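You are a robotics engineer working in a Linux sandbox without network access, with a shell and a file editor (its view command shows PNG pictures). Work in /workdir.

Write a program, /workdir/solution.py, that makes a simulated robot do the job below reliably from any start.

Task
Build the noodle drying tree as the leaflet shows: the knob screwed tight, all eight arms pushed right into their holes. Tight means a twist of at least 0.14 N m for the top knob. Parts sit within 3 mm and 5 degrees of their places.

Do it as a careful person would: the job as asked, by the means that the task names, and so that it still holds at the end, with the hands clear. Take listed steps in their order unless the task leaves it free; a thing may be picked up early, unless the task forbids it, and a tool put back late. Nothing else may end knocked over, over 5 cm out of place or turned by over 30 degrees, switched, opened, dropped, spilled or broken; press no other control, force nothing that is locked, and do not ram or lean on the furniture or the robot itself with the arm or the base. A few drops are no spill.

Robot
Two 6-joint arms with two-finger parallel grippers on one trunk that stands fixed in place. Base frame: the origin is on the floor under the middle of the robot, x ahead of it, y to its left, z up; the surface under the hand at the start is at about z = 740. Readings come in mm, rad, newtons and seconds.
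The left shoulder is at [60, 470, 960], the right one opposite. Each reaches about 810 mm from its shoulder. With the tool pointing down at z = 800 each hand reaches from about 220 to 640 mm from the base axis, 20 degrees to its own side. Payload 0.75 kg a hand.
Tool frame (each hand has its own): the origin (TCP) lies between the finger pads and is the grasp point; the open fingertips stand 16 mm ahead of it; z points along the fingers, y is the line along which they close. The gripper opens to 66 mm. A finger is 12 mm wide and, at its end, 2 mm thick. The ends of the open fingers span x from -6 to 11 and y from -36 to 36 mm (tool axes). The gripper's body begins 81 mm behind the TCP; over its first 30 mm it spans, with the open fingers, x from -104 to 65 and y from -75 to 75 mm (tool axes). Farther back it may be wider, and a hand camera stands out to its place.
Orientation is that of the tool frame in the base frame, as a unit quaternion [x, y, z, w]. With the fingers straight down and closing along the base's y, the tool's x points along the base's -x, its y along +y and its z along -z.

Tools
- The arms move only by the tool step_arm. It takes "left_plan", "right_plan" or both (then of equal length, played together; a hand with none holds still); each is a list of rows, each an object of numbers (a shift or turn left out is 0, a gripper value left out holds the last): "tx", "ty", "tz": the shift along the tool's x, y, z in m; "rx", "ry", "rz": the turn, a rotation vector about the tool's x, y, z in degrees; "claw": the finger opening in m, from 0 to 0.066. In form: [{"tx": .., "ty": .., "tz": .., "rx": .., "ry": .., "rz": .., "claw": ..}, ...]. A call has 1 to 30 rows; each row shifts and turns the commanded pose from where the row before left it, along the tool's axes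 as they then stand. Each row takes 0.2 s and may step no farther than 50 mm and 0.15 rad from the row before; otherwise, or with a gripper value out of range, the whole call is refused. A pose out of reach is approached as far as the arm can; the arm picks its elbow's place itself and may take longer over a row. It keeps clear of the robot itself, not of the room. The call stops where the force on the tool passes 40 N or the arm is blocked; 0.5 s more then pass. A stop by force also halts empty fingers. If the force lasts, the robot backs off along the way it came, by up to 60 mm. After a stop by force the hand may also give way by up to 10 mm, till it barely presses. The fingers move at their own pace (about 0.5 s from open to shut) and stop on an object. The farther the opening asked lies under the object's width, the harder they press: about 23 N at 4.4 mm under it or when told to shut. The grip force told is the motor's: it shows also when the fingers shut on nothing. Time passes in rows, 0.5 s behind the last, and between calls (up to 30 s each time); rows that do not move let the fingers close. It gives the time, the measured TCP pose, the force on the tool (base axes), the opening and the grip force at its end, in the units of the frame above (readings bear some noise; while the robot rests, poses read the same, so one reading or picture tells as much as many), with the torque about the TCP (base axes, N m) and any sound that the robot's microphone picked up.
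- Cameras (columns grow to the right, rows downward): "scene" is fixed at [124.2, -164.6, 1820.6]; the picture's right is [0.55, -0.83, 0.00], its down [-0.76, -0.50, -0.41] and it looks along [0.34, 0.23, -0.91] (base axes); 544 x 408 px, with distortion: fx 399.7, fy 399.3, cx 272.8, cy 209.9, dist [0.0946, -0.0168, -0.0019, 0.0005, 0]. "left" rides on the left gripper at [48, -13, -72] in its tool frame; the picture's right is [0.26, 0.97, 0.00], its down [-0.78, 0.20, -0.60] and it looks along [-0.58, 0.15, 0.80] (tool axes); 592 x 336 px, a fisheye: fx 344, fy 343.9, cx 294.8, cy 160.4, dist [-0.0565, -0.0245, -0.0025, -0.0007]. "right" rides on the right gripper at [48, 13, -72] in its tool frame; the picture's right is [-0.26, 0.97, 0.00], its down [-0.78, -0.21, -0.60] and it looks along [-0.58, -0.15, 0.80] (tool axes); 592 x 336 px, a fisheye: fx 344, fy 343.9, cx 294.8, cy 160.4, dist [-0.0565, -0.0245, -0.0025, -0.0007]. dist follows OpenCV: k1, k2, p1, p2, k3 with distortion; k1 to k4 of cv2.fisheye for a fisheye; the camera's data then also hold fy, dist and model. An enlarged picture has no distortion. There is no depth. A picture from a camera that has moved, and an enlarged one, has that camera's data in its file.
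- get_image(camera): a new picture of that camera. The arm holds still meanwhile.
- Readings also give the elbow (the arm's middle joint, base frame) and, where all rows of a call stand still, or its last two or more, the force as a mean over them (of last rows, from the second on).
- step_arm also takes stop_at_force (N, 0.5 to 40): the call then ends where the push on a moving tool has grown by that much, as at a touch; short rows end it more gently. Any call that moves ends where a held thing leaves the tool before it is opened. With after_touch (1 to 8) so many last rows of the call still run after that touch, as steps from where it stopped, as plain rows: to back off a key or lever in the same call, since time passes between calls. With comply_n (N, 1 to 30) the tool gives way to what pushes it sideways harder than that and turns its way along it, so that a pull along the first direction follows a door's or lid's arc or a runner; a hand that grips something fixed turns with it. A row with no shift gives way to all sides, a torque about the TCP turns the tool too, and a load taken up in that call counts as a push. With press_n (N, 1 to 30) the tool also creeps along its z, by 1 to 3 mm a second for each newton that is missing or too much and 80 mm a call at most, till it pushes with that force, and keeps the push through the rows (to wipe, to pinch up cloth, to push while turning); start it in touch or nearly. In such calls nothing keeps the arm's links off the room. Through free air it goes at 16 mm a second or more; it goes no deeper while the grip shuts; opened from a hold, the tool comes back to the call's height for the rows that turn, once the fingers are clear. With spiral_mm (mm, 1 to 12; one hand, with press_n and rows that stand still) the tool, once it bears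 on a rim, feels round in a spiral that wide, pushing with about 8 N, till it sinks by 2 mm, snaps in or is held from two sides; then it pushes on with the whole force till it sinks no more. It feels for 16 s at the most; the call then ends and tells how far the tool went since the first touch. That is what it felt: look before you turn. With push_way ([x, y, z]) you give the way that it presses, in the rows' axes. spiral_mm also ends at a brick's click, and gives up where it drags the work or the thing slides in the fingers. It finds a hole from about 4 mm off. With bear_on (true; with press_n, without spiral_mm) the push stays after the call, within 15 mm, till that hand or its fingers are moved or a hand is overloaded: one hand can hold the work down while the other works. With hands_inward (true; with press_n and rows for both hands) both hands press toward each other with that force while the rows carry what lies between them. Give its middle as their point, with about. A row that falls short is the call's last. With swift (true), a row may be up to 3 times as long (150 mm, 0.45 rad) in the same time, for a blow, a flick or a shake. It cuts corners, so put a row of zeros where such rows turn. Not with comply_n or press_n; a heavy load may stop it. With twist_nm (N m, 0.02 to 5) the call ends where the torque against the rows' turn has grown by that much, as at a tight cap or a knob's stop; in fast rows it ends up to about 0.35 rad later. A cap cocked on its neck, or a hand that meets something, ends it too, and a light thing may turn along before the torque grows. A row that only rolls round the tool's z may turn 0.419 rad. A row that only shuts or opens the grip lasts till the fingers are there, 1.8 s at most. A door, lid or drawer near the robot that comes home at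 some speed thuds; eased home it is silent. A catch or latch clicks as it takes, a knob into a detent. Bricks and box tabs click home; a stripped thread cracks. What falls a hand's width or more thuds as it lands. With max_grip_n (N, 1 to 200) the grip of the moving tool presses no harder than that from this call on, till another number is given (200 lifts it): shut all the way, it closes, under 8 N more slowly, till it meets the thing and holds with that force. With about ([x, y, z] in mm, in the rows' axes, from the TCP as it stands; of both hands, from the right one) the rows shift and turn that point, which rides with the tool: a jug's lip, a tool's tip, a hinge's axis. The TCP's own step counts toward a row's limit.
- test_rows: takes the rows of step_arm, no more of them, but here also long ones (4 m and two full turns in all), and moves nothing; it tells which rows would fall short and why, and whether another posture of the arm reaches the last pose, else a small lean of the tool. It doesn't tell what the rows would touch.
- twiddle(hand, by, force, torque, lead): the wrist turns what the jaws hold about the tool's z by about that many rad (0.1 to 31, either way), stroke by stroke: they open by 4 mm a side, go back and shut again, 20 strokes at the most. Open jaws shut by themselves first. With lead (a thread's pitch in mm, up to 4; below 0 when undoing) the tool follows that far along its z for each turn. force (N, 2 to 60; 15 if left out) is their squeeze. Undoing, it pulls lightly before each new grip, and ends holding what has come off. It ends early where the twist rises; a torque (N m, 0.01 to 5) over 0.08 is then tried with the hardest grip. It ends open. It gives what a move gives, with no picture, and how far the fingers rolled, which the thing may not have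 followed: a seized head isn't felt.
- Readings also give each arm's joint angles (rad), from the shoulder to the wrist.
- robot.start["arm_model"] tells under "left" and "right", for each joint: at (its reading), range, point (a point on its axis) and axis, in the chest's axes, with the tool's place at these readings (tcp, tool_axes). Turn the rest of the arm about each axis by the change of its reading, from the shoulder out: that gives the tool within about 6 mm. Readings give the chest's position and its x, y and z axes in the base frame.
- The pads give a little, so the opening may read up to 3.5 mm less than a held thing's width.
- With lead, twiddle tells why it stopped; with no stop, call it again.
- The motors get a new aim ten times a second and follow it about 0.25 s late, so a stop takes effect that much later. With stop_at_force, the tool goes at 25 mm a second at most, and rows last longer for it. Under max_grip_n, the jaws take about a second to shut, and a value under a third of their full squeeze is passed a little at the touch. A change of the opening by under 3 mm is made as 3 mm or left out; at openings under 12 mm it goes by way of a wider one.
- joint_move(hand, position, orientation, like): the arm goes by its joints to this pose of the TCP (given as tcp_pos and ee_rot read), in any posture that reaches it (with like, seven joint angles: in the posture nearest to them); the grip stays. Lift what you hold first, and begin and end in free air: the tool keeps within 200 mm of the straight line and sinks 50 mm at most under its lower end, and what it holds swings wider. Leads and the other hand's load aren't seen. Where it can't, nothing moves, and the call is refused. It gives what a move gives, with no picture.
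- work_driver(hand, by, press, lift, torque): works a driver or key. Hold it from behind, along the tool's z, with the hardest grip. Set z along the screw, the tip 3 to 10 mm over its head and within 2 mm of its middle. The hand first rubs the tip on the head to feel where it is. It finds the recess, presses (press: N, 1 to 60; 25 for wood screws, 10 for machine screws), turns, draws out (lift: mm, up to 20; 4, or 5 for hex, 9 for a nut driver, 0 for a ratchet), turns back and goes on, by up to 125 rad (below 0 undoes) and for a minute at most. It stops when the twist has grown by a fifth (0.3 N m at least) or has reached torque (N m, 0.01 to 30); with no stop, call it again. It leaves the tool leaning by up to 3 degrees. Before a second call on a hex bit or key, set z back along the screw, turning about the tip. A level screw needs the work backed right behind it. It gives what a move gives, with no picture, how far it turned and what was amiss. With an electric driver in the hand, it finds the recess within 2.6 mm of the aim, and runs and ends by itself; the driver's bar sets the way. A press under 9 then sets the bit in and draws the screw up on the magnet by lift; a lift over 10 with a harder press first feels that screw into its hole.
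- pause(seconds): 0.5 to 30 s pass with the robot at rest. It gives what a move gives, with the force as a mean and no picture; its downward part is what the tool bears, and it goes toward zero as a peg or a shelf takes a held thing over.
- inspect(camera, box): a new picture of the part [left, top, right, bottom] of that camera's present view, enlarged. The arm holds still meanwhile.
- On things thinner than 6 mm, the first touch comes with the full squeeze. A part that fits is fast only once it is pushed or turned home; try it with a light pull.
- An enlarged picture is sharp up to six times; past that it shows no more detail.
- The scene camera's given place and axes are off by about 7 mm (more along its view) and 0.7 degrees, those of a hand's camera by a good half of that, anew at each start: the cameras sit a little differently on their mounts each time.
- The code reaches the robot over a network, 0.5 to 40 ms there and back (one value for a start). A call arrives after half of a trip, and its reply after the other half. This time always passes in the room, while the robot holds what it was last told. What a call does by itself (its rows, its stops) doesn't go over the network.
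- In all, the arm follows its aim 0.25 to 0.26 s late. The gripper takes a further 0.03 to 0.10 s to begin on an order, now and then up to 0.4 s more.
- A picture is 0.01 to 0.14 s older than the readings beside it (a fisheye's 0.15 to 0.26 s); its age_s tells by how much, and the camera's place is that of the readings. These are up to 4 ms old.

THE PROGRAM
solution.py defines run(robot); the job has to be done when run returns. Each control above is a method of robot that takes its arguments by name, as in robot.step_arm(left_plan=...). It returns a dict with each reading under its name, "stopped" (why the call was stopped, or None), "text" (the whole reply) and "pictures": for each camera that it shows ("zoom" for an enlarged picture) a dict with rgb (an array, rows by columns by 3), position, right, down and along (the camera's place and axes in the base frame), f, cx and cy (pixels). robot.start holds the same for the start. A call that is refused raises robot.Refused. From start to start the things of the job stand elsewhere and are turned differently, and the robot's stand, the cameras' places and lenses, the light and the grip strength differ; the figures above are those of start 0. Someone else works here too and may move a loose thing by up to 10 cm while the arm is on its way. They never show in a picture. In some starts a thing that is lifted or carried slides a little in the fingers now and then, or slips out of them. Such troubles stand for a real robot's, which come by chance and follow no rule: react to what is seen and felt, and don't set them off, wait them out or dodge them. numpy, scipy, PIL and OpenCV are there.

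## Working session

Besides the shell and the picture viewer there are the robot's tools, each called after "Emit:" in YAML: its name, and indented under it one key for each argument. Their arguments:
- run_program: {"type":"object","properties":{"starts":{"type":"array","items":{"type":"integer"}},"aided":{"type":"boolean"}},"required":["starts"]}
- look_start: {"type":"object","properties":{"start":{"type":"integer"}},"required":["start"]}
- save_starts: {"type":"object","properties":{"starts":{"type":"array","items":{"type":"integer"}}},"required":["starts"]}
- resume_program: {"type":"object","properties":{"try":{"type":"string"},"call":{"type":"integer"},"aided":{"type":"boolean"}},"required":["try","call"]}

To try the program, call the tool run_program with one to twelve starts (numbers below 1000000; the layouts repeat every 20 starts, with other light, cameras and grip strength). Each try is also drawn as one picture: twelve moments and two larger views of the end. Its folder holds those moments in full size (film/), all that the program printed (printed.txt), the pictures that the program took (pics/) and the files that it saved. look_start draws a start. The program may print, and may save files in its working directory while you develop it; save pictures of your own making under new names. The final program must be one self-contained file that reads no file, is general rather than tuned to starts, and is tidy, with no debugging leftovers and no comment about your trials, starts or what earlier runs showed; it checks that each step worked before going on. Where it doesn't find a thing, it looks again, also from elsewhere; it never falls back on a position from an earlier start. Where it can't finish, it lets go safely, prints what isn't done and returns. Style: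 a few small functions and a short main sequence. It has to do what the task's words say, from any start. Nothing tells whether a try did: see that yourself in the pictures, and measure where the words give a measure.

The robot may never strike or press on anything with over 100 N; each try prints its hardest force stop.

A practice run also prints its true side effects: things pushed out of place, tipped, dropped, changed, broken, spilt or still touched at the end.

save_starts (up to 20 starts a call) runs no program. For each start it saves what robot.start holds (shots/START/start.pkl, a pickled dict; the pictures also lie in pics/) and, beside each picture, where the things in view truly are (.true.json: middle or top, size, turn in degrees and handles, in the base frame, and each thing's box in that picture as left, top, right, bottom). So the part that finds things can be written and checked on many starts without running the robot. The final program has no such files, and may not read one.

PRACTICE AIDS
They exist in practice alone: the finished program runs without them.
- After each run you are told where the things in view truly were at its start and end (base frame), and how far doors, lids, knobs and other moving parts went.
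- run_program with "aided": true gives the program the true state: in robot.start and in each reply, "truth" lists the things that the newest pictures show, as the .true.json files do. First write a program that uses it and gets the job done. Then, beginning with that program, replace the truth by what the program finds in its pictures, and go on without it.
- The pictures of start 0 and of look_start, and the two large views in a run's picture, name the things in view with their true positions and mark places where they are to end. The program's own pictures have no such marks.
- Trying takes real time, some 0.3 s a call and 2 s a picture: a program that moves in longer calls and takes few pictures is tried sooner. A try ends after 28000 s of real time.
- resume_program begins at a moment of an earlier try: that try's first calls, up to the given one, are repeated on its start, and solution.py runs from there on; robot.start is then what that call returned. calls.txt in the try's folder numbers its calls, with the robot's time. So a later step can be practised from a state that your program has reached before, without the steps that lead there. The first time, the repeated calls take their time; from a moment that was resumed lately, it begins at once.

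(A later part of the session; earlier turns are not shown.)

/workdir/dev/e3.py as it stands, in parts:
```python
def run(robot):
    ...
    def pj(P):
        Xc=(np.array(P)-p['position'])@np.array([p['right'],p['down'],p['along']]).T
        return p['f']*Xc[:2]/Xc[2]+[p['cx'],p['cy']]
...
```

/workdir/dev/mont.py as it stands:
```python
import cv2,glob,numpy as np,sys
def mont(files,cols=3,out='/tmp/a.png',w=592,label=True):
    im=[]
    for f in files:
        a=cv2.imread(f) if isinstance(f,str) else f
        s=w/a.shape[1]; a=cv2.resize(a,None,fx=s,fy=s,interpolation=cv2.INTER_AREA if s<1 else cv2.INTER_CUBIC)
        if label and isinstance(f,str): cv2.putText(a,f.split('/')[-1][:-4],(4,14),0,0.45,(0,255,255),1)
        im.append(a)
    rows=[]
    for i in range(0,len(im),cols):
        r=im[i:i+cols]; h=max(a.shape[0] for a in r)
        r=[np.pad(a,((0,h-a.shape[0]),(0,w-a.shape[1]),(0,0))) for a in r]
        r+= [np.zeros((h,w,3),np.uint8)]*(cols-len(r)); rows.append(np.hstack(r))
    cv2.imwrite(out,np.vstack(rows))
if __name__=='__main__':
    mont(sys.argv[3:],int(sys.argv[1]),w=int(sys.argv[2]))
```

View /tmp/a.png

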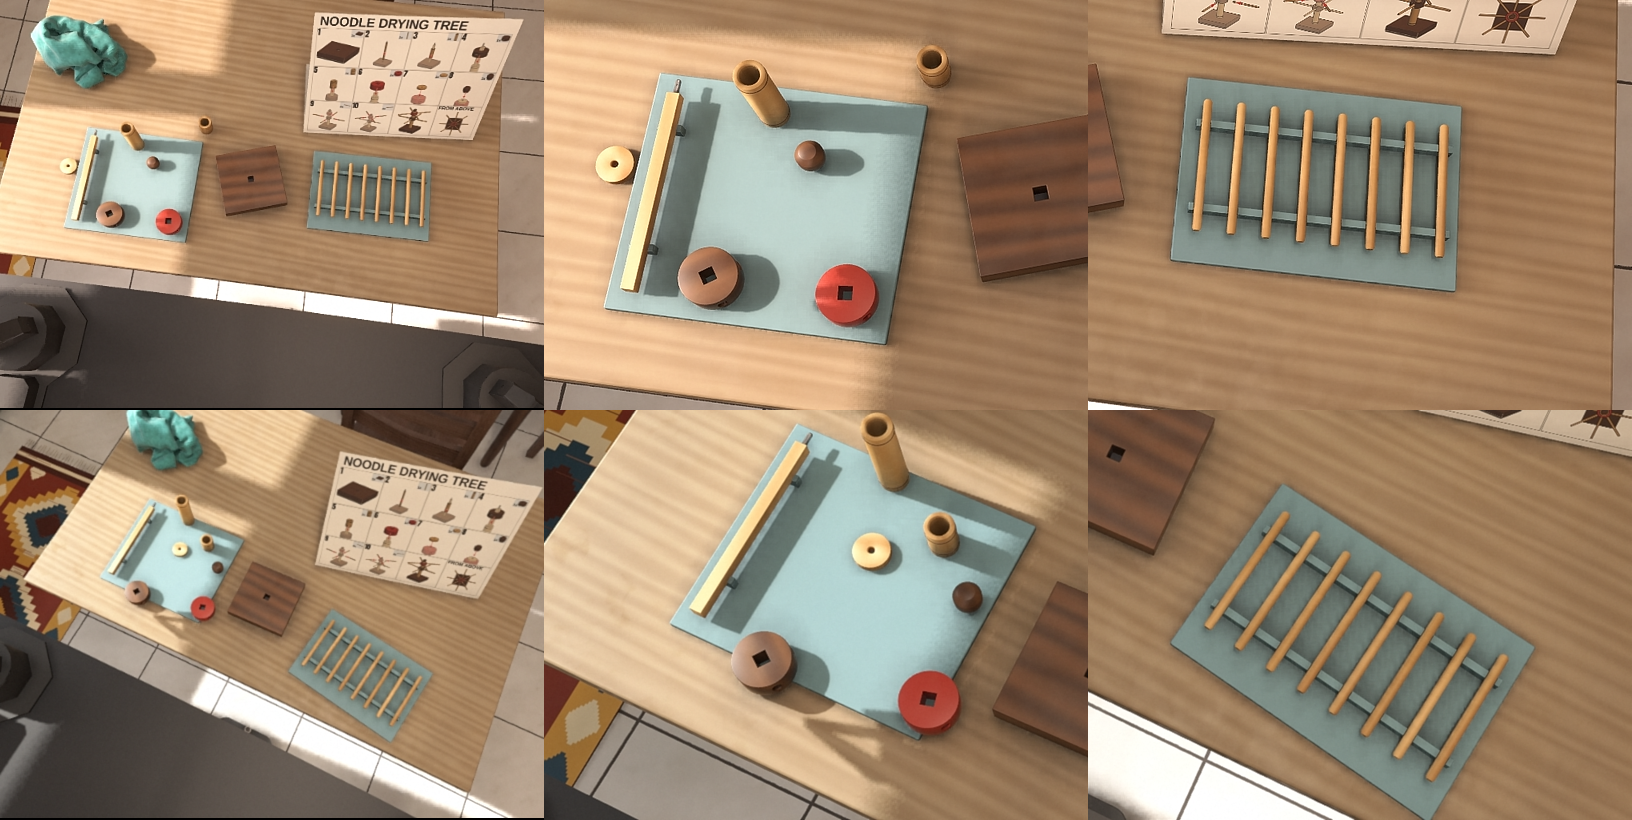

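```bash
cd /workdir; cat > dev/v0.py <<'E'
import cv2
import numpy as np
from scipy.spatial import ConvexHull
from scipy.spatial.transform import Rotation

def turn(v): return cv2.Rodrigues(np.asarray(v, float))[0]
def turn_of(R): return Rotation.from_matrix(R).as_rotvec()
def pose(p=(0, 0, 0), R=None):
    T = np.eye(4); T[:3, 3] = p
    if R is not None: T[:3, :3] = R
    return T
def twist(x): return pose(x[:3], turn(x[3:6]))
def inv(T): return pose(-T[:3, :3].T @ T[:3, 3], T[:3, :3].T)
def apply(T, P): return np.asarray(P, float) @ T[:3, :3].T + T[:3, 3]
def unit(v): return v / np.linalg.norm(v, axis=-1, keepdims=True)
def yawed(a): return turn([0, 0, a])

class View:
    def __init__(self, pic):
        self.rgb = pic['rgb']
        self.size = np.array(self.rgb.shape[1::-1])
        self.f = np.array([pic['f'], pic.get('fy', pic['f'])])
        self.c = np.array([pic['cx'], pic['cy']])
        self.model, self.dist = pic.get('model'), pic.get('dist')
        axes = np.column_stack([pic['right'], pic['down'], pic['along']])
        self.told = pose(pic['position'], Rotation.from_matrix(axes).as_matrix())
        self.T = self.told
        lab = cv2.cvtColor(self.rgb.astype(np.float32) / 255, cv2.COLOR_RGB2Lab)
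        self.lab = cv2.GaussianBlur(lab * np.float32([1, 1.5, 1.5]), (0, 0), 0.8)
        self._ridges = None
    def pixels(self, X):
        x = X[..., :2] / np.maximum(X[..., 2:], 1e-3)
        r2 = np.sum(x * x, -1, keepdims=True) + 1e-12
        k = self.dist
        if self.model == 'fisheye':
            t = np.minimum(np.arctan(np.sqrt(r2)), 1.25); t2 = t * t
            x = x * t * (1 + t2 * (k[0] + t2 * (k[1] + t2 * (k[2] + t2 * k[3])))) / np.sqrt(r2)
        elif self.model == 'radial':
            r2 = np.minimum(r2, 2.0)
            p = np.array([k[3], k[2]])
            x = x * (1 + r2 * (k[0] + r2 * (k[1] + r2 * k[4])) + 2 * (x @ p)[..., None]) + r2 * p
        return x * self.f + self.c
    def rays(self, uv):
        uv = np.asarray(uv, float)
        x = (uv - self.c) / self.f
        for _ in range(25):
            X = np.concatenate([x, np.ones_like(x[..., :1])], -1)
            x = x + (uv - self.pixels(X)) / self.f
        return unit(X)
    def on_plane(self, uv, z):
        d = self.rays(uv) @ self.T[:3, :3].T
        return self.T[:3, 3] + d * (z - self.T[2, 3]) / d[..., 2:]
    def inside(self, uv, margin=3):
        return np.all((uv > margin) & (uv < self.size - 1 - margin), -1)
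    def ridges(self):
        if self._ridges is None:
            gx, gy = (cv2.Sobel(self.lab, cv2.CV_32F, *d) / 8 for d in ((1, 0), (0, 1)))
            xx, xy, yy = ((a * b).sum(2) for a, b in ((gx, gx), (gx, gy), (gy, gy)))
            size = np.sqrt(xx + yy); angle = 0.5 * np.arctan2(2 * xy, xx - yy)
            self._ridges = np.array([size ** 2 / (size ** 2 + 2.0 ** 2) * np.cos(angle - k * np.pi / 12) ** 12 for k in range(12)], np.float32)
        return self._ridges

class Shape:
    def __init__(self, lines=(), rings=(), walls=(), solids=()):
        self.lines, self.rings, self.walls, self.solids = list(lines), list(rings), list(walls), list(solids)
    def __add__(self, o):
        return Shape(self.lines + o.lines, self.rings + o.rings, self.walls + o.walls, self.solids + o.solids)
    def bulk(self): return Shape(solids=self.solids)
    def outline(self, eye, step):
        lines = list(self.lines)
        for z0, r0, z1, r1 in self.walls:
            c = (r0 - (r0 - r1) / (z1 - z0) * (eye[2] - z0)) / np.hypot(*eye[:2])
            if abs(c) < 1:
                for a in np.arctan2(eye[1], eye[0]) + np.array([1, -1]) * np.arccos(c):
                    lines.append([[r * np.cos(a), r * np.sin(a), z] for z, r in ((z0, r0), (z1, r1))])
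        P, D = [np.zeros((0, 3))], [np.zeros((0, 3))]
        for a, b in np.reshape(np.array(lines, float), (-1, 2, 3)):
            n = int(np.clip(np.linalg.norm(b - a) / step, 1, 80))
            P.append(a + (b - a) * (np.arange(n)[:, None] + 0.5) / n); D.append(np.tile(unit(b - a), (n, 1)))
        for T, r in self.rings:
            a = np.linspace(0, 2 * np.pi, int(np.clip(2 * np.pi * r / step, 10, 160)), endpoint=False)
            P.append(apply(T, np.c_[r * np.cos(a), r * np.sin(a), 0 * a])); D.append(np.c_[-np.sin(a), np.cos(a), 0 * a] @ T[:3, :3].T)
        return np.vstack(P), np.vstack(D)
    def hides(self, eye, P):
        hidden = np.zeros(len(P), bool)
        for planes in self.solids:
            a, b = P @ planes[:, :3].T + planes[:, 3] + 0.1, eye @ planes[:, :3].T + planes[:, 3] + 0.1
            t = a / (a - b + 1e-12)
            enter = np.where(a > 0, np.where(b > 0, 2, t), 0).max(1)
            leave = np.where((a <= 0) & (b > 0), t, 1).min(1)
            hidden |= enter < leave
        return hidden

def solid(points): return np.unique(ConvexHull(points).equations.round(4), axis=0)
def square(w, z, l=None):
    c = np.array([[1, 1], [-1, 1], [-1, -1], [1, -1]]) * [w / 2, (l or w) / 2]
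    c = np.c_[c, np.full(4, z)]
    return [(c[i - 1], c[i]) for i in range(4)]
def block(w, l, z0, z1):
    low, high = square(w, z0, l), square(w, z1, l)
    return Shape(low + high + [(a[0], b[0]) for a, b in zip(low, high)], solids=[solid([e[0] for e in low + high])])
def ring(z, r): return pose([0, 0, z]), r
def lathe(profile, rims=None):
    a = np.linspace(0, 2 * np.pi, 32, endpoint=False)
    hull = np.vstack([np.c_[r * np.cos(a), r * np.sin(a), z + 0 * a] for z, r in profile])
    return Shape(rings=[ring(*p) for p in (profile if rims is None else rims)], walls=[(*p, *q) for p, q in zip(profile, profile[1:])], solids=[solid(hull)])

def visible(view, shape, M, scene, step=4.0):
    eye = inv(M)[:3, 3]
    P, D = shape.outline(eye, step * max(np.linalg.norm(eye), 70) / view.f[0])
    X = apply(M, P)
    keep = (X[:, 2] > 15) & view.inside(view.pixels(X))
    P, D, X = P[keep], D[keep], X[keep]
    keep = np.ones(len(P), bool)
    for other, N in scene:
        if keep.any():
            N = inv(N); keep[keep] = ~other.hides(N[:3, 3], apply(N, X[keep]))
    P, D, X = P[keep], D[keep], X[keep]
    uv = view.pixels(X)
    along = unit(view.pixels(X + 0.1 * D @ M[:3, :3].T) - uv + 1e-9)
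    return P, uv, along[:, ::-1] * [1, -1]

def edges_near(view, uv, normal, reach):
    s = np.arange(-int(reach) - 2, int(reach) + 3, dtype=float)
    prof = 0
    for side in (-1.5, 0, 1.5):
        at = (uv[:, None] + normal[:, None] * s[:, None] + side * normal[:, None, ::-1] * [1, -1]).astype(np.float32)
        prof = prof + cv2.remap(view.lab, at, None, cv2.INTER_LINEAR, borderMode=cv2.BORDER_REPLICATE) / 3
    g = np.linalg.norm(prof[:, 2:] - prof[:, :-2], axis=2) / 2
    a, b, c = g[:, :-2], g[:, 1:-1], g[:, 2:]
    peak = np.where((b >= a) & (b > c), b, 0)
    where = s[2:-2] + np.clip(0.5 * (a - c) / np.minimum(a - 2 * b + c, -1e-6), -0.5, 0.5)
    best = np.argsort(-peak, 1)[:, :4]
    peak = np.take_along_axis(peak, best, 1)
    return np.take_along_axis(where, best, 1), peak ** 2 / (peak ** 2 + 1.5 ** 2) * np.sqrt(peak / (peak[:, :1] + 1e-6))

def fit(pairs, model, spread, reaches=(12, 6, 3), x=None, step=4.0):
    spread = np.asarray(spread, float)
    x = np.zeros(len(spread)) if x is None else np.array(x, float)
    for reach in reaches:
        poses = model(x)
        seen = []
        for i, ((view, shape), M) in enumerate(zip(pairs, poses)):
            P, uv, normal = visible(view, shape, M, [(s, N) for (v, s), N in zip(pairs, poses) if v is view], step)
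            if len(P): seen.append((i, P, uv, normal) + edges_near(view, uv, normal, reach))
        if not seen: return x, np.zeros(len(pairs)), np.diag(spread ** 2)
        def offsets(x):
            poses = model(x)
            return np.concatenate([np.sum((pairs[i][0].pixels(apply(poses[i], P)) - uv) * n, 1) for i, P, uv, n, _, _ in seen])
        where, strength = (np.vstack([s[k] for s in seen]) for k in (4, 5))
        x0 = x.copy()
        J = np.column_stack([offsets(x0 + e * spread * 1e-4) * 1e4 for e in np.eye(len(x))])
        for width in reach * np.array([0.6, 0.5, 0.4, 0.35, 0.3, 0.3]):
            miss = where - (J @ ((x - x0) / spread))[:, None]
            like = strength * np.exp(-0.5 * (miss / width) ** 2)
            w = like / (like.sum(1, keepdims=True) + 0.15)
            H = (J.T * w.sum(1)) @ J / width ** 2 + np.eye(len(x))
            x = x + spread * np.linalg.solve(H, J.T @ (w * miss).sum(1) / width ** 2 - x / spread)
    owner = np.concatenate([np.full(len(s[1]), s[0]) for s in seen])
    support = np.bincount(owner, like.max(1), len(pairs)) / np.maximum(np.bincount(owner, minlength=len(pairs)), 1)
    return x, support, np.linalg.inv(H) * np.outer(spread, spread)

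def draw(view, items, scale=1, color=(0,255,0)):
    im = cv2.resize(view.rgb[:, :, ::-1].copy(), None, fx=scale, fy=scale, interpolation=cv2.INTER_CUBIC)
    for s, M in items:
        P, uv, n = visible(view, s, M, items, 5.0/scale)
        for u in (uv + 0.5) * scale - 0.5: im[int(round(u[1])), int(round(u[0]))] = color; cv2.circle(im, tuple((u*16).round().astype(int)), 10, color, -1, cv2.LINE_AA, 4)
    return im
E
cat > /tmp/t.py <<'E'
import sys,pickle; sys.path.insert(0,'dev')
from v0 import *
from mont import mont
np.set_printoptions(precision=1,suppress=True,linewidth=160)
d=pickle.load(open('runs/006_start4/log.pkl','rb'))
v=View(d['log'][1]['pic']); P=v.on_plane(np.array([[117,73],[383,105],[342,343],[61,308]]),748); print(P,np.linalg.norm(P-np.roll(P,1,0),axis=1))
v=View(d['log'][3]['pic']); P=v.on_plane(np.array([[100,78],[374,106],[368,291],[83,258]]),748); print(P,np.linalg.norm(P-np.roll(P,1,0),axis=1))
v=View(d['log'][0]['pic']); print(v.on_plane(np.array([[497,315],[100,270],[501,0],[45,0],[0,190]]),740))
ims=[l['pic']['rgb'][:,:,::-1].copy() for l in d['log'] if l['tag']=='gap']
mont([ims[i] for i in (0,2,4,5,7,9)],3)
E
python3 /tmp/t.py
```

```text
[[575.5 518.7 748. ]
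 [575.5 229.4 748. ]
 [315.8 228.3 748. ]
 [315.  518.1 748. ]] [260.4 289.3 259.7 289.8]
[[ 586.2  -52.4  748. ]
 [ 591.7 -342.4  748. ]
 [ 392.1 -345.6  748. ]
 [ 389.3  -56.   748. ]] [196.9 290.  199.6 289.6]
[[ 242.4 -506.   740. ]
 [ 226.3  416.3  740. ]
 [1073.2 -496.7  740. ]
 [ 918.9  707.6  740. ]
 [ 388.   692.3  740. ]]
```

View /tmp/a.png

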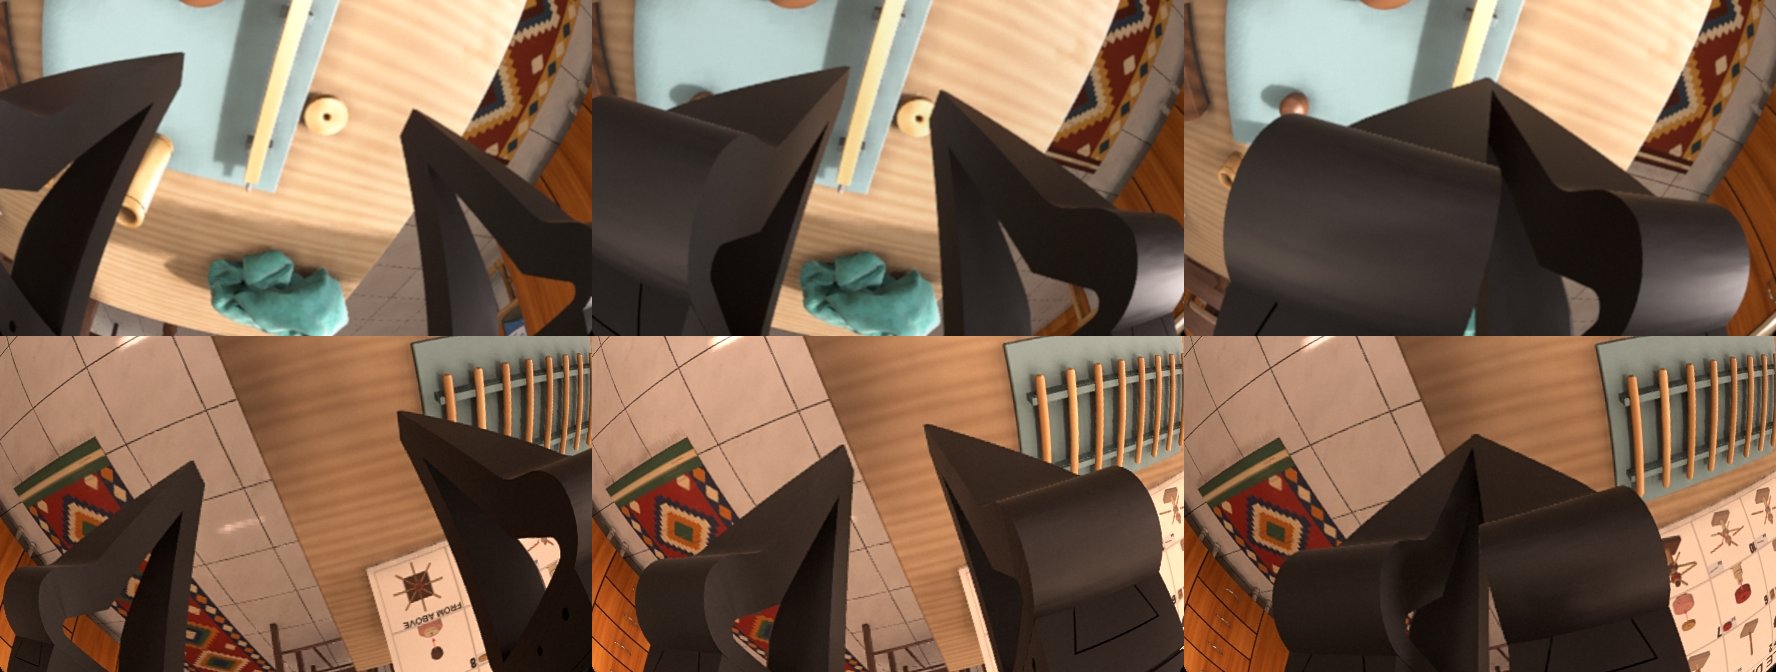

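```bash
cd /workdir; cat > dev/cal1.py <<'E'
import sys,pickle; sys.path.insert(0,'dev')
from v0 import *
from mont import mont
np.set_printoptions(precision=1,suppress=True,linewidth=160)
def rod(l,r,c=1.5): return lathe([(-l/2,r-c),(-l/2+2*c,r),(l/2-2*c,r),(l/2,r-c)],rims=[(-l/2,r-c),(l/2,r-c)])
S={'weighted tree base':block(150,150,-8,16)+Shape(square(15.5,16)),
 'square post':block(14,14,-114.5,97.5),
 'long sleeve':lathe([(-50,15.5),(50,15.5)]),'short sleeve':lathe([(-20,15.5),(20,15.5)]),
 'dark hub':lathe([(-12,30),(12,30)])+Shape(square(14.8,12)),'red hub':lathe([(-12,30),(12,30)])+Shape(square(14.8,12)),
 'thick washer':lathe([(-4.5,20),(4.5,20)]),'dowel arm':rod(140,4.5),
 'mat':block(260,290,-4,4),'rack':block(200,290,-4,4)}
def world(truth):
    out=[]
    for t in truth:
        n=t['name']; a=np.radians(t['yaw'])
        if n not in S: continue
        c=np.array(t['centre'])
        if n=='dowel arm': c[2]=762.5; out.append((n,pose(c,yawed(a)@turn([0,np.pi/2,0]))))
        elif n=='square post':
            out.append((n,pose(c,yawed(a+np.pi/2)@turn([0,np.pi/2,0]))))
            out.append(('mat',pose(c+yawed(a+np.pi/2)@[-3,-115,-21],yawed(a+np.pi/2))))
        elif t['tilt']==0:
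            if n=='thick washer': c[2]=t['foot_top_z'][0]+4.5
            out.append((n,pose(c,yawed(a))))
    D=np.array([T[:3,3] for n,T in out if n=='dowel arm']); d=D[0]-D[-1]
    out.append(('rack',pose([*D.mean(0)[:2],744],yawed(np.arctan2(d[1],d[0])-np.pi/2))))
    return out
def coarse(v,items,R=50):
    uvs=[];ns=[]
    for s,M in items:
        P,uv,n=visible(v,s,M,items,6); uvs.append(uv);ns.append(n)
    uv=np.vstack(uvs).round().astype(int);n=np.vstack(ns)
    k=np.round(np.arctan2(n[:,1],n[:,0])/np.pi*12).astype(int)%12
    E=np.array([cv2.GaussianBlur(cv2.dilate(e*getattr(v,'mask',1),np.ones((3,3))),(0,0),1.5) for e in v.ridges()])
    E=np.pad(E,((0,0),(R,R),(R,R)),constant_values=0.1)
    sc=sum(E[kk,y:y+2*R+1,x:x+2*R+1] for kk,(x,y) in zip(k,uv))/len(uv)
    y,x=np.unravel_index(sc.argmax(),sc.shape)
    return np.array([x-R,y-R]),sc.max()
if __name__=='__main__':
  for run in sys.argv[1:]:
    d=pickle.load(open(f'runs/{run}/log.pkl','rb')); L=d['log']
    W=world(L[0]['truth'])
    vs=[View(L[i]['pic']) for i in (1,2,3)]
    T=vs[0].T
    sh,sc=coarse(vs[0],[(S[n],inv(T)@w) for n,w in W]); T=T@twist([0,0,0,sh[1]/vs[0].f[0],-sh[0]/vs[0].f[0],0])
    pairs=[(v,S[n]) for v in vs for n,w in W]
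    x,sup,_=fit(pairs,lambda x:[inv(T@twist(x))@w for v in vs for n,w in W],[10]*3+[.02]*3,(10,6,3,3))
    T=T@twist(x); print('scene cam err',T[:3,3]-vs[0].told[:3,3],np.degrees(turn_of(T[:3,:3]@vs[0].told[:3,:3].T)))
    def mv(w,y): return pose(w[:3,3]+[y[0],y[1],0],yawed(y[2])@w[:3,:3])
    def mdl(x):
        C=inv(T@twist(x[:6])); ws=[C@mv(w,x[6+3*i:9+3*i]) for i,(n,w) in enumerate(W)]; return ws*3
    x,sup,_=fit(pairs,mdl,[3]*3+[.003]*3+[.5,.5,.01]*len(W),(4,3,2))
    T=T@twist(x[:6]); W=[(n,mv(w,x[6+3*i:9+3*i])) for i,(n,w) in enumerate(W)]
    print(np.abs(x[6:].reshape(-1,3)[:,:2]).max())
    ims=[];out=[]
    for h in('left','right'):
        ls=[l for l in L if l['cam']==h and l['tag'] in('cal','rep')]
        med=np.percentile([l['pic']['rgb'].max(2) for l in ls],80,axis=0)
        mask=cv2.erode((med>90).astype(np.uint8),np.ones((9,9)))
        for l in ls:
            v=View(l['pic']); v.mask=mask.astype(np.float32)
            ins=v.inside
            v.inside=lambda uv,margin=3,ins=ins: ins(uv)&(mask[np.clip(uv[:,1].astype(int),0,335),np.clip(uv[:,0].astype(int),0,591)]>0)
            best=None
            for roll in(-.05,0,.05):
                C=v.T@twist([0,0,0,0,0,roll])
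                sh,sc=coarse(v,[(S[n],inv(C)@w) for n,w in W])
                if best is None or sc>best[0]: best=sc,C@twist([0,0,0,sh[1]/344,-sh[0]/344,0])
            C=best[1]
            x,sup,cov=fit([(v,S[n]) for n,w in W],lambda x:[inv(C@twist(x))@w for n,w in W],[20]*3+[.06]*3,(14,9,6,4,3,2))
            C=C@twist(x); st=l['state']
            E=inv(v.told)@C
            ims.append(draw(v,[(S[n],inv(C)@w) for n,w in W]))
            out.append(dict(h=h,tag=l['tag'],C=C,told=v.told,q=np.array(st[h+'_joint angles']),cov=cov,sup=np.median(sup[sup>0]),tcp=pose(st[h+'_tcp_pos'],Rotation.from_quat(st[h+'_ee_rot']).as_matrix()),F=st[h+'_ft_force'],M=st[h+'_moment']))
            if len(sys.argv)==2: print(h,l['tag'],out[-1]['q'][[0,1,3,4,5,6]],'dp',C[:3,3]-v.told[:3,3],'dr',np.degrees(turn_of(C[:3,:3]@v.told[:3,:3].T)),'%.2f'%out[-1]['sup'],np.sqrt(np.diag(cov))[:3].max().round(1))
    pickle.dump(dict(out=out,model=d['start']['arm_model'],W=W),open(f'runs/{run}/cal.pkl','wb'))
    mont(ims[0:76:13],3)
E
time python3 dev/cal1.py 006_start4 | awk 'NR<24 || (NR>41 && NR<52)'
```

```text
scene cam err [-16.1  -7.   -7.6] [-0.3 -0.4 -0. ]
1.844314499418799
left cal [0.5 0.2 1.7 0.  1.4 0.1] dp [ 4.2 -0.9 -4.5] dr [ 0.2 -1.1  0.8] 0.71 0.3
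left cal [ 1.3  0.5  1.4 -0.2  1.2  1.2] dp [ 4.2 -0.2 -2.5] dr [-0.6 -0.6  0.5] 0.63 0.3
left cal [ 0.2  0.1  1.7  0.2  1.7 -0.1] dp [ 2.7 -0.7 -5.4] dr [ 0.5 -1.   0.9] 0.79 0.4
left cal [0.7 0.4 1.2 0.1 1.6 0.6] dp [ 3.4  0.3 -4. ] dr [-0.1 -0.9  0.8] 0.59 0.3
left rep [0.7 0.5 1.2 0.1 1.6 0.6] dp [ 4.1  0.3 -4.1] dr [-0.3 -0.9  0.9] 0.56 0.3
left rep [0.7 0.5 1.2 0.1 1.6 0.6] dp [ 3.2 -0.2 -5. ] dr [ 0.  -1.1  0.8] 0.58 0.3
left cal [ 0.6 -0.2  2.3  0.5  0.8 -0.2] dp [ 5.3 -3.8 -2. ] dr [ 0.1 -0.7  1.1] 0.71 0.3
left cal [0.5 0.3 1.6 0.  1.4 0. ] dp [ 2.6 -1.  -5.4] dr [-0.1 -1.2  0.8] 0.80 0.3
left cal [ 1.3  0.7  1.  -0.3  1.2  1.9] dp [ 2.3  2.5 -1.8] dr [-0.6 -0.3  0.4] 0.77 0.2
left cal [ 0.5  0.5  1.3 -0.   1.8 -1. ] dp [ 0.  -4.9 -3.6] dr [ 0.  -0.9  0.8] 0.59 0.3
left rep [ 0.5  0.5  1.2 -0.   1.8 -1. ] dp [ 1.2 -4.6 -3.6] dr [ 0.1 -0.7  0.7] 0.58 0.3
left rep [ 0.5  0.5  1.3 -0.   1.8 -1. ] dp [-0.3 -5.3 -3.8] dr [ 0.  -1.   0.9] 0.60 0.3
left cal [ 0.9  0.3  1.3 -0.1  1.6 -0.5] dp [-0.4 -7.1 -3.7] dr [-0.2 -0.7  0.9] 0.88 0.4
left cal [ 0.7  0.2  1.6 -0.   1.4 -0.2] dp [ 6.  -3.8 -2.5] dr [-0.3 -0.5  0.7] 0.88 0.4
left cal [0.8 0.3 1.3 0.  1.6 0.5] dp [ 4.  -0.6 -4.1] dr [-0.3 -1.   0.8] 0.60 0.4
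left cal [0.5 0.2 1.8 0.  1.2 0.1] dp [ 4.4 -0.9 -4. ] dr [-0.  -1.   0.8] 0.73 0.2
left rep [0.5 0.2 1.8 0.  1.2 0.1] dp [ 4.7 -0.5 -4.3] dr [-0.1 -1.   0.8] 0.73 0.2
left rep [0.5 0.2 1.9 0.  1.2 0.1] dp [ 4.4 -0.9 -4.6] dr [ 0.  -1.1  0.7] 0.75 0.2
left cal [ 1.2 -0.   2.1 -0.3  0.7  1.8] dp [ 3.9  2.8 -1.3] dr [-0.5 -0.3  0.7] 0.59 0.2
left cal [ 0.6 -0.2  2.2 -0.   1.1  0.3] dp [ 4.7 -2.3 -2.5] dr [-0.2 -1.   0.9] 0.71 0.2
left cal [ 0.3  0.3  1.3 -0.   1.8 -1.3] dp [-0.4 -5.1 -2.7] dr [ 0.1 -0.9  0.9] 0.87 0.5
right cal [ 1.2  0.6  1.  -0.   1.6  0.9] dp [-9.9  0.2  6.3] dr [ 2.8  0.9 -1.5] 0.74 0.3
right cal [1.  0.5 1.3 0.  1.4 0.6] dp [-8.7  0.9  6.3] dr [ 2.6  0.1 -2.4] 0.74 0.2
right cal [ 0.3  0.   1.8 -0.1  1.3 -0.9] dp [-7.4 -4.   2.5] dr [ 2.8 -1.1 -2.3] 0.80 0.3
right rep [ 0.3  0.   1.8 -0.1  1.3 -0.9] dp [-7.1 -4.4  3.1] dr [ 2.7 -1.2 -2.2] 0.81 0.3
right rep [ 0.3  0.   1.8 -0.1  1.3 -0.9] dp [-7.5 -5.8  1.8] dr [ 2.9 -0.8 -2.3] 0.82 0.3
right cal [0.9 0.7 1.1 0.1 1.5 0.5] dp [-7.4 -0.8  6.2] dr [ 2.8  0.2 -2.2] 0.77 0.2
right cal [ 1.1  0.4  1.5 -0.   1.1  0.7] dp [-9.4  1.1  6.5] dr [ 2.8  0.7 -2.4] 0.73 0.2
right cal [ 0.6 -0.4  2.3 -0.   1.2  0.1] dp [-11.1   0.6   0.9] dr [ 3.2 -1.  -2.3] 0.82 0.4
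right cal [ 0.6 -0.   2.   0.1  1.1 -0.6] dp [-8.  -5.5  3.6] dr [ 2.9 -0.3 -2.6] 0.75 0.3
right rep [ 0.6  0.   1.9  0.1  1.1 -0.6] dp [-7.9 -4.4  4.1] dr [ 2.7 -0.4 -2.5] 0.72 0.2
real	0m32.700s
user	0m32.460s
sys	0m0.788s
```

View /tmp/a.png

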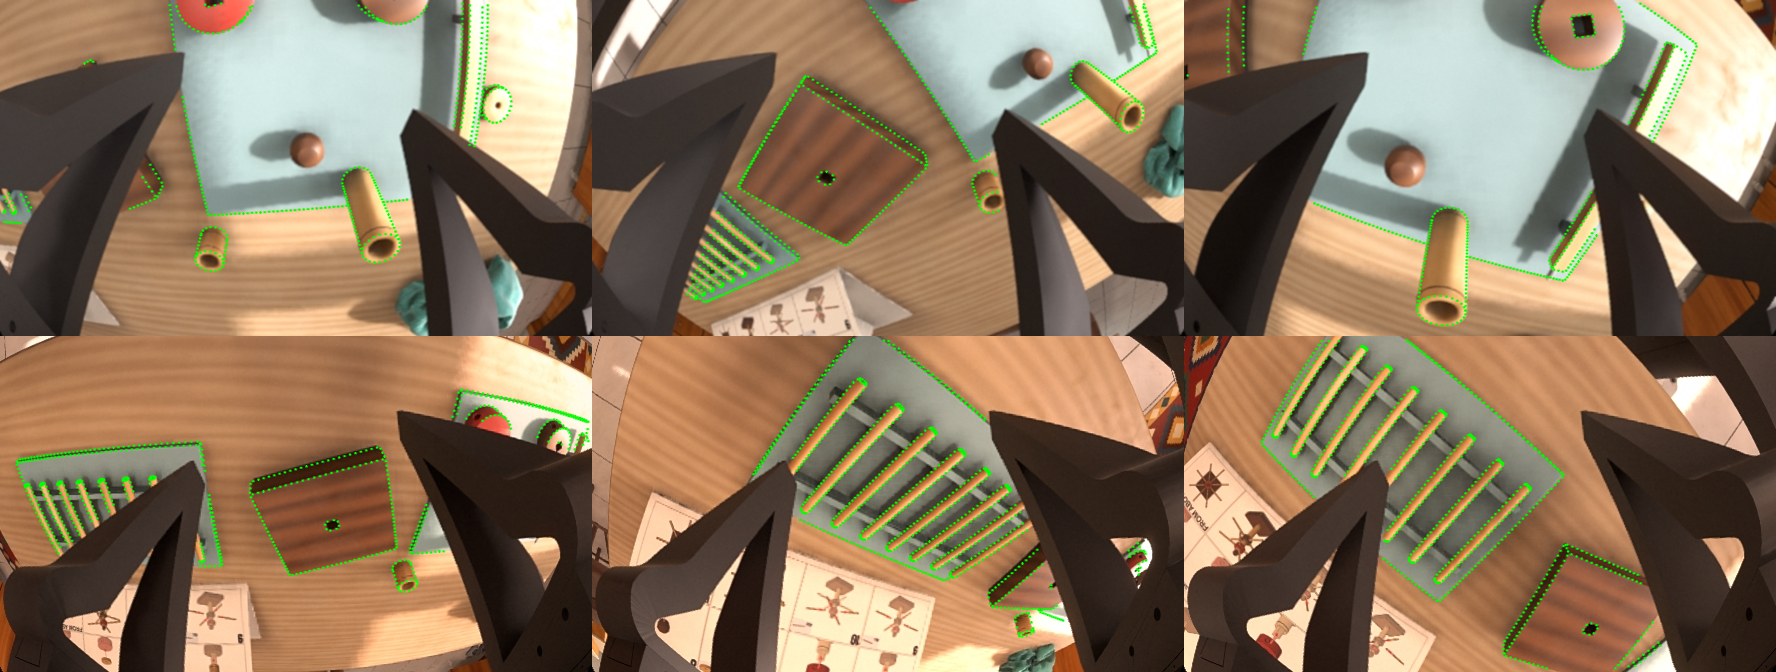

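```bash
cd /workdir; python3 dev/cal1.py 006_start13 006_start5; cat > dev/cal2.py <<'E'
import sys,pickle; sys.path.insert(0,'dev')
from v0 import *
from scipy.optimize import least_squares
np.set_printoptions(precision=2,suppress=True,linewidth=170)
J=[0,1,3,4,5,6]
def chain(m,q):
    T=pose([0,0,960]); P=[];A=[]
    for j,a in zip(J,q):
        p,ax=np.array(m['point'][j]),unit(np.array(m['axis'][j]))
        P.append(apply(T,p));A.append(T[:3,:3]@ax)
        R=turn(ax*(a-m['at'][j])); T=T@pose(p-R@p,R)
    return T@pose(m['tcp'],Rotation.from_matrix(np.array(m['tool_axes']).T).as_matrix()),np.array(P),np.array(A)
for run in sys.argv[1:]:
  d=pickle.load(open(f'runs/{run}/cal.pkl','rb'))
  for h in('left','right'):
    m=d['model'][h]; O=[o for o in d['out'] if o['h']==h and o['sup']>.45]
    e=np.array([np.r_[(inv(o['tcp'])@chain(m,o['q'][J])[0])[:3,3],np.degrees(turn_of((inv(o['tcp'])@chain(m,o['q'][J])[0])[:3,:3]))] for o in O])
    M=np.mean([inv(o['tcp'])@o['told'] for o in O],0); M[:3,:3]=Rotation.from_matrix(M[:3,:3]).as_matrix()
    print(run,h,len(O),'fk err',np.abs(e).max(0),'mount',M[:3,3])
    def feats(o):
        T,P,A=chain(m,o['q'][J]); g=np.array([0,0,-1.])
        com=[(P[1]+P[2])/2,(P[2]+P[4])/2,P[4]+.45*(T[:3,3]-P[4])]; ms=[.8,.7,.9]
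        tau=np.zeros(6)
        for j in range(6):
            for c,mm,first in zip(com,ms,(1,3,5)):
                if j<=first: tau[j]+=A[j]@np.cross(c-P[j],g*mm*9.8)/1000
        Jm=np.array([np.r_[np.cross(A[j],T[:3,3]-P[j])/1000,A[j]] for j in range(6)])
        return tau,Jm@np.r_[o['F'],o['M']],T
    Fs=[feats(o) for o in O]
    def res(x,mode):
        out=[]
        for o,(tau,fr,T0) in zip(O,Fs):
            dq=x[:6].copy()
            if mode>0: dq=dq+x[12:18]*tau
            if mode==2: dq=dq+x[18:24]*fr
            if mode==3: dq=dq+x[18:24]*(o['q'][J]-[.7,.3,1.5,0,1.4,0])
            T=chain(m,o['q'][J]+dq)[0]@inv(T0)@o['told']@inv(M)@twist(x[6:12])@M
            E=inv(o['C'])@T
            out.append(np.r_[E[:3,3],turn_of(E[:3,:3])*300])
        return np.r_[np.ravel(out),x[:6]/.1,x[6:9]/5,x[9:12]/.01,x[12:]/.05]
    for mode in(0,1,2,3):
        r=least_squares(res,np.zeros(24),args=(mode,),loss='soft_l1',x_scale=[.01]*6+[1]*3+[.01]*15); x=r.x
        e=r.fun[:-24].reshape(-1,6)
        print('  ',mode,'rms',(np.median(np.abs(e),0)*1.48*[1,1,1,.191,.191,.191]),'off',np.degrees(x[:6]),'mnt',x[6:9],np.degrees(x[9:12]))
        if mode: print('        sag',np.degrees(x[12:18]),'x',np.degrees(x[18:]))
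E
python3 dev/cal2.py 006_start4 006_start13 006_start5
```

```text
scene cam err [-5.7 -1.2  2.5] [ 0.   0.4 -0.1]
1.3170065248438894
scene cam err [  5.1   4.5 -16.6] [-0.3 -0.1 -0.4]
1.4480563509452316
006_start4 left 38 fk err [0.6  0.63 0.85 0.16 0.22 0.13] mount [ 48.81 -13.39 -71.85]
   0 rms [0.56 0.7  0.6  0.14 0.1  0.05] off [ 0.14 -0.17  0.28 -0.28 -0.71  0.99] mnt [-4.97  1.71  2.19] [-0.06 -0.28 -0.02]
   1 rms [0.63 0.67 0.54 0.14 0.13 0.06] off [ 0.14 -0.38 -0.01 -0.29 -0.66  1.  ] mnt [-5.03  1.65  2.5 ] [-0.03 -0.26 -0.01]
        sag [-0.    0.03  0.09  0.46  0.11  0.01] x [0. 0. 0. 0. 0. 0.]
   2 rms [0.67 0.57 0.58 0.12 0.11 0.06] off [ 0.13 -0.4   0.01 -0.29 -0.64  0.99] mnt [-5.12  1.57  2.57] [-0.04 -0.27 -0.01]
        sag [0.   0.03 0.08 0.39 0.11 0.01] x [-0.04 -0.02  0.01 -0.03 -0.03  0.16]
   3 rms [0.65 0.68 0.53 0.13 0.11 0.07] off [ 0.15 -1.    0.35 -0.31 -0.54  1.  ] mnt [-5.44  1.55  3.18] [-0.02 -0.25 -0.01]
        sag [-0.    0.11 -0.03  0.02  0.35  0.01] x [ 0.19 -0.42 -0.03 -0.29  0.01 -0.01]
006_start4 right 38 fk err [0.49 0.94 0.83 0.17 0.14 0.16] mount [ 47.74  12.67 -72.46]
   0 rms [1.29 1.35 1.11 0.14 0.18 0.11] off [-0.31 -1.17  1.64  1.94 -2.37  1.39] mnt [ 6.43  0.74 -5.07] [-0.3  -0.29  0.  ]
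   1 rms [1.49 0.92 0.68 0.09 0.19 0.12] off [-0.27 -1.96  1.94  1.9  -2.13  1.46] mnt [ 6.22  0.5  -3.57] [-0.37 -0.24 -0.01]
        sag [ 0.    0.1  -0.11  0.45  0.4  -0.01] x [0. 0. 0. 0. 0. 0.]
   2 rms [1.42 1.25 0.62 0.11 0.18 0.12] off [-0.27 -2.02  2.43  1.89 -2.09  1.46] mnt [ 5.96  0.48 -3.29] [-0.37 -0.27 -0.  ]
        sag [-0.    0.1  -0.25  0.6   0.42 -0.01] x [-0.08 -0.05  0.03 -0.2  -0.02  1.03]
   3 rms [1.16 0.78 0.59 0.09 0.21 0.13] off [-0.33 -1.11  1.68  1.85 -2.14  1.42] mnt [ 5.09  0.86 -3.06] [-0.42 -0.25  0.  ]
        sag [ 0.   -0.07  0.02  0.06  0.07 -0.01] x [ 0.6   0.66 -0.32 -0.23 -0.34  0.05]
006_start13 left 36 fk err [0.41 0.59 0.48 0.1  0.15 0.18] mount [ 48.84 -13.31 -71.89]
   0 rms [0.87 0.93 0.44 0.15 0.12 0.08] off [-0.61 -0.26  0.03  1.51  0.05 -2.18] mnt [-3.51  4.95  8.83] [ 0.05 -0.08  0.  ]
   1 rms [0.81 0.94 0.43 0.13 0.11 0.09] off [-0.62 -0.27  0.04  1.5   0.07 -2.19] mnt [-3.51  4.87  8.96] [ 0.07 -0.07 -0.  ]
        sag [-0.    0.   -0.01  0.77  0.05 -0.  ] x [0. 0. 0. 0. 0. 0.]
   2 rms [0.98 0.69 0.42 0.11 0.1  0.11] off [-0.62 -0.24  0.15  1.51  0.04 -2.2 ] mnt [-3.56  4.88  8.7 ] [ 0.05 -0.08 -0.  ]
        sag [ 0.   -0.   -0.03  0.7   0.07 -0.  ] x [ 0.01 -0.04  0.03  0.06 -0.06  0.88]
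   3 rms [0.92 0.84 0.48 0.13 0.1  0.05] off [-0.63  0.31  0.51  1.51 -0.04 -2.2 ] mnt [-3.48  4.77  8.55] [ 0.07 -0.07 -0.  ]
        sag [ 0.   -0.1  -0.1   0.3  -0.22  0.01] x [ 0.01  0.26 -0.33 -0.38 -0.29 -0.07]
006_start13 right 38 fk err [0.69 0.59 0.69 0.18 0.16 0.12] mount [ 47.88  12.52 -72.53]
   0 rms [0.72 1.94 1.07 0.24 0.26 0.13] off [ 2.12 -0.15  0.76 -4.89 -1.79  4.33] mnt [-3.54 -0.21  0.24] [-0.04 -0.13  0.04]
   1 rms [0.76 1.62 0.93 0.14 0.24 0.11] off [ 2.2  -1.17  0.49 -4.95 -1.5   4.39] mnt [-4.   -0.51  2.19] [-0.15 -0.07  0.04]
        sag [ 0.    0.13  0.05  0.42  0.34 -0.  ] x [0. 0. 0. 0. 0. 0.]
   2 rms [0.78 1.59 0.94 0.14 0.24 0.1 ] off [ 2.2  -1.2   0.35 -4.95 -1.51  4.39] mnt [-4.   -0.52  2.16] [-0.15 -0.08  0.04]
        sag [ 0.    0.14  0.09  0.47  0.33 -0.  ] x [-0.   -0.03  0.   -0.04 -0.    0.1 ]
   3 rms [0.67 1.35 0.79 0.14 0.21 0.09] off [ 2.23 -3.67  1.71 -4.95 -1.37  4.4 ] mnt [-4.1  -0.76  2.77] [-0.15 -0.05  0.04]
        sag [-0.    0.53 -0.33  0.19  1.09 -0.01] x [ 0.01 -1.82  0.29 -0.29  0.45 -0.09]
006_start5 left 38 fk err [0.55 0.51 0.55 0.13 0.12 0.14] mount [ 47.55 -12.19 -71.98]
   0 rms [1.23 1.17 0.94 0.22 0.22 0.15] off [-0.67 -0.09 -0.15  0.79  1.42  0.28] mnt [-5.81  3.75  3.32] [ 0.35 -0.05 -0.  ]
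   1 rms [1.49 1.21 0.74 0.22 0.2  0.14] off [-0.68  0.17 -0.02  0.78  1.47  0.28] mnt [-5.63  3.6   3.31] [ 0.37 -0.06 -0.  ]
        sag [ 0.   -0.04 -0.05  0.93  0.39  0.  ] x [0. 0. 0. 0. 0. 0.]
   2 rms [1.16 1.14 0.63 0.19 0.18 0.16] off [-0.66  0.23  0.09  0.79  1.38  0.27] mnt [-5.63  3.69  2.9 ] [ 0.36 -0.05 -0.  ]
        sag [ 0.   -0.05 -0.06  0.78  0.26  0.  ] x [ 0.05 -0.03  0.03  0.21 -0.06  1.71]
   3 rms [1.19 1.24 0.75 0.2  0.21 0.14] off [-0.69  0.26  1.23  0.79  1.25  0.29] mnt [-4.96  3.53  1.96] [ 0.38 -0.06  0.  ]
        sag [ 0.   -0.04 -0.37  0.71  0.65 -0.  ] x [-0.25 -0.41 -0.4  -0.33 -0.05 -0.19]
006_start5 right 37 fk err [0.55 0.71 0.67 0.18 0.12 0.18] mount [ 48.78  13.08 -72.35]
   0 rms [0.86 1.51 0.64 0.14 0.15 0.16] off [ 1.6   0.13 -0.39 -4.09 -0.37 -3.31] mnt [-0.71 -0.39 -3.09] [-0.43  0.19 -0.05]
   1 rms [0.88 1.48 0.56 0.14 0.14 0.14] off [ 1.58  0.3  -0.17 -4.1  -0.38 -3.32] mnt [-0.64 -0.31 -3.29] [-0.43  0.19 -0.05]
        sag [-0.   -0.02 -0.06  0.45  0.07 -0.  ] x [0. 0. 0. 0. 0. 0.]
   2 rms [0.78 1.3  0.73 0.18 0.15 0.15] off [ 1.59  0.38  0.35 -4.09 -0.47 -3.32] mnt [-0.62 -0.32 -3.76] [-0.42  0.18 -0.05]
        sag [ 0.   -0.03 -0.2   0.65  0.03 -0.01] x [ 0.06 -0.01  0.01 -0.2  -0.    0.75]
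   3 rms [0.83 1.36 0.43 0.14 0.15 0.12] off [ 1.62  0.01 -0.36 -4.09 -0.21 -3.31] mnt [-0.57 -0.57 -2.81] [-0.42  0.2  -0.05]
        sag [ 0.    0.03 -0.05  0.4   1.06 -0.01] x [-0.06  0.09  0.42 -0.12  0.63 -0.05]
```

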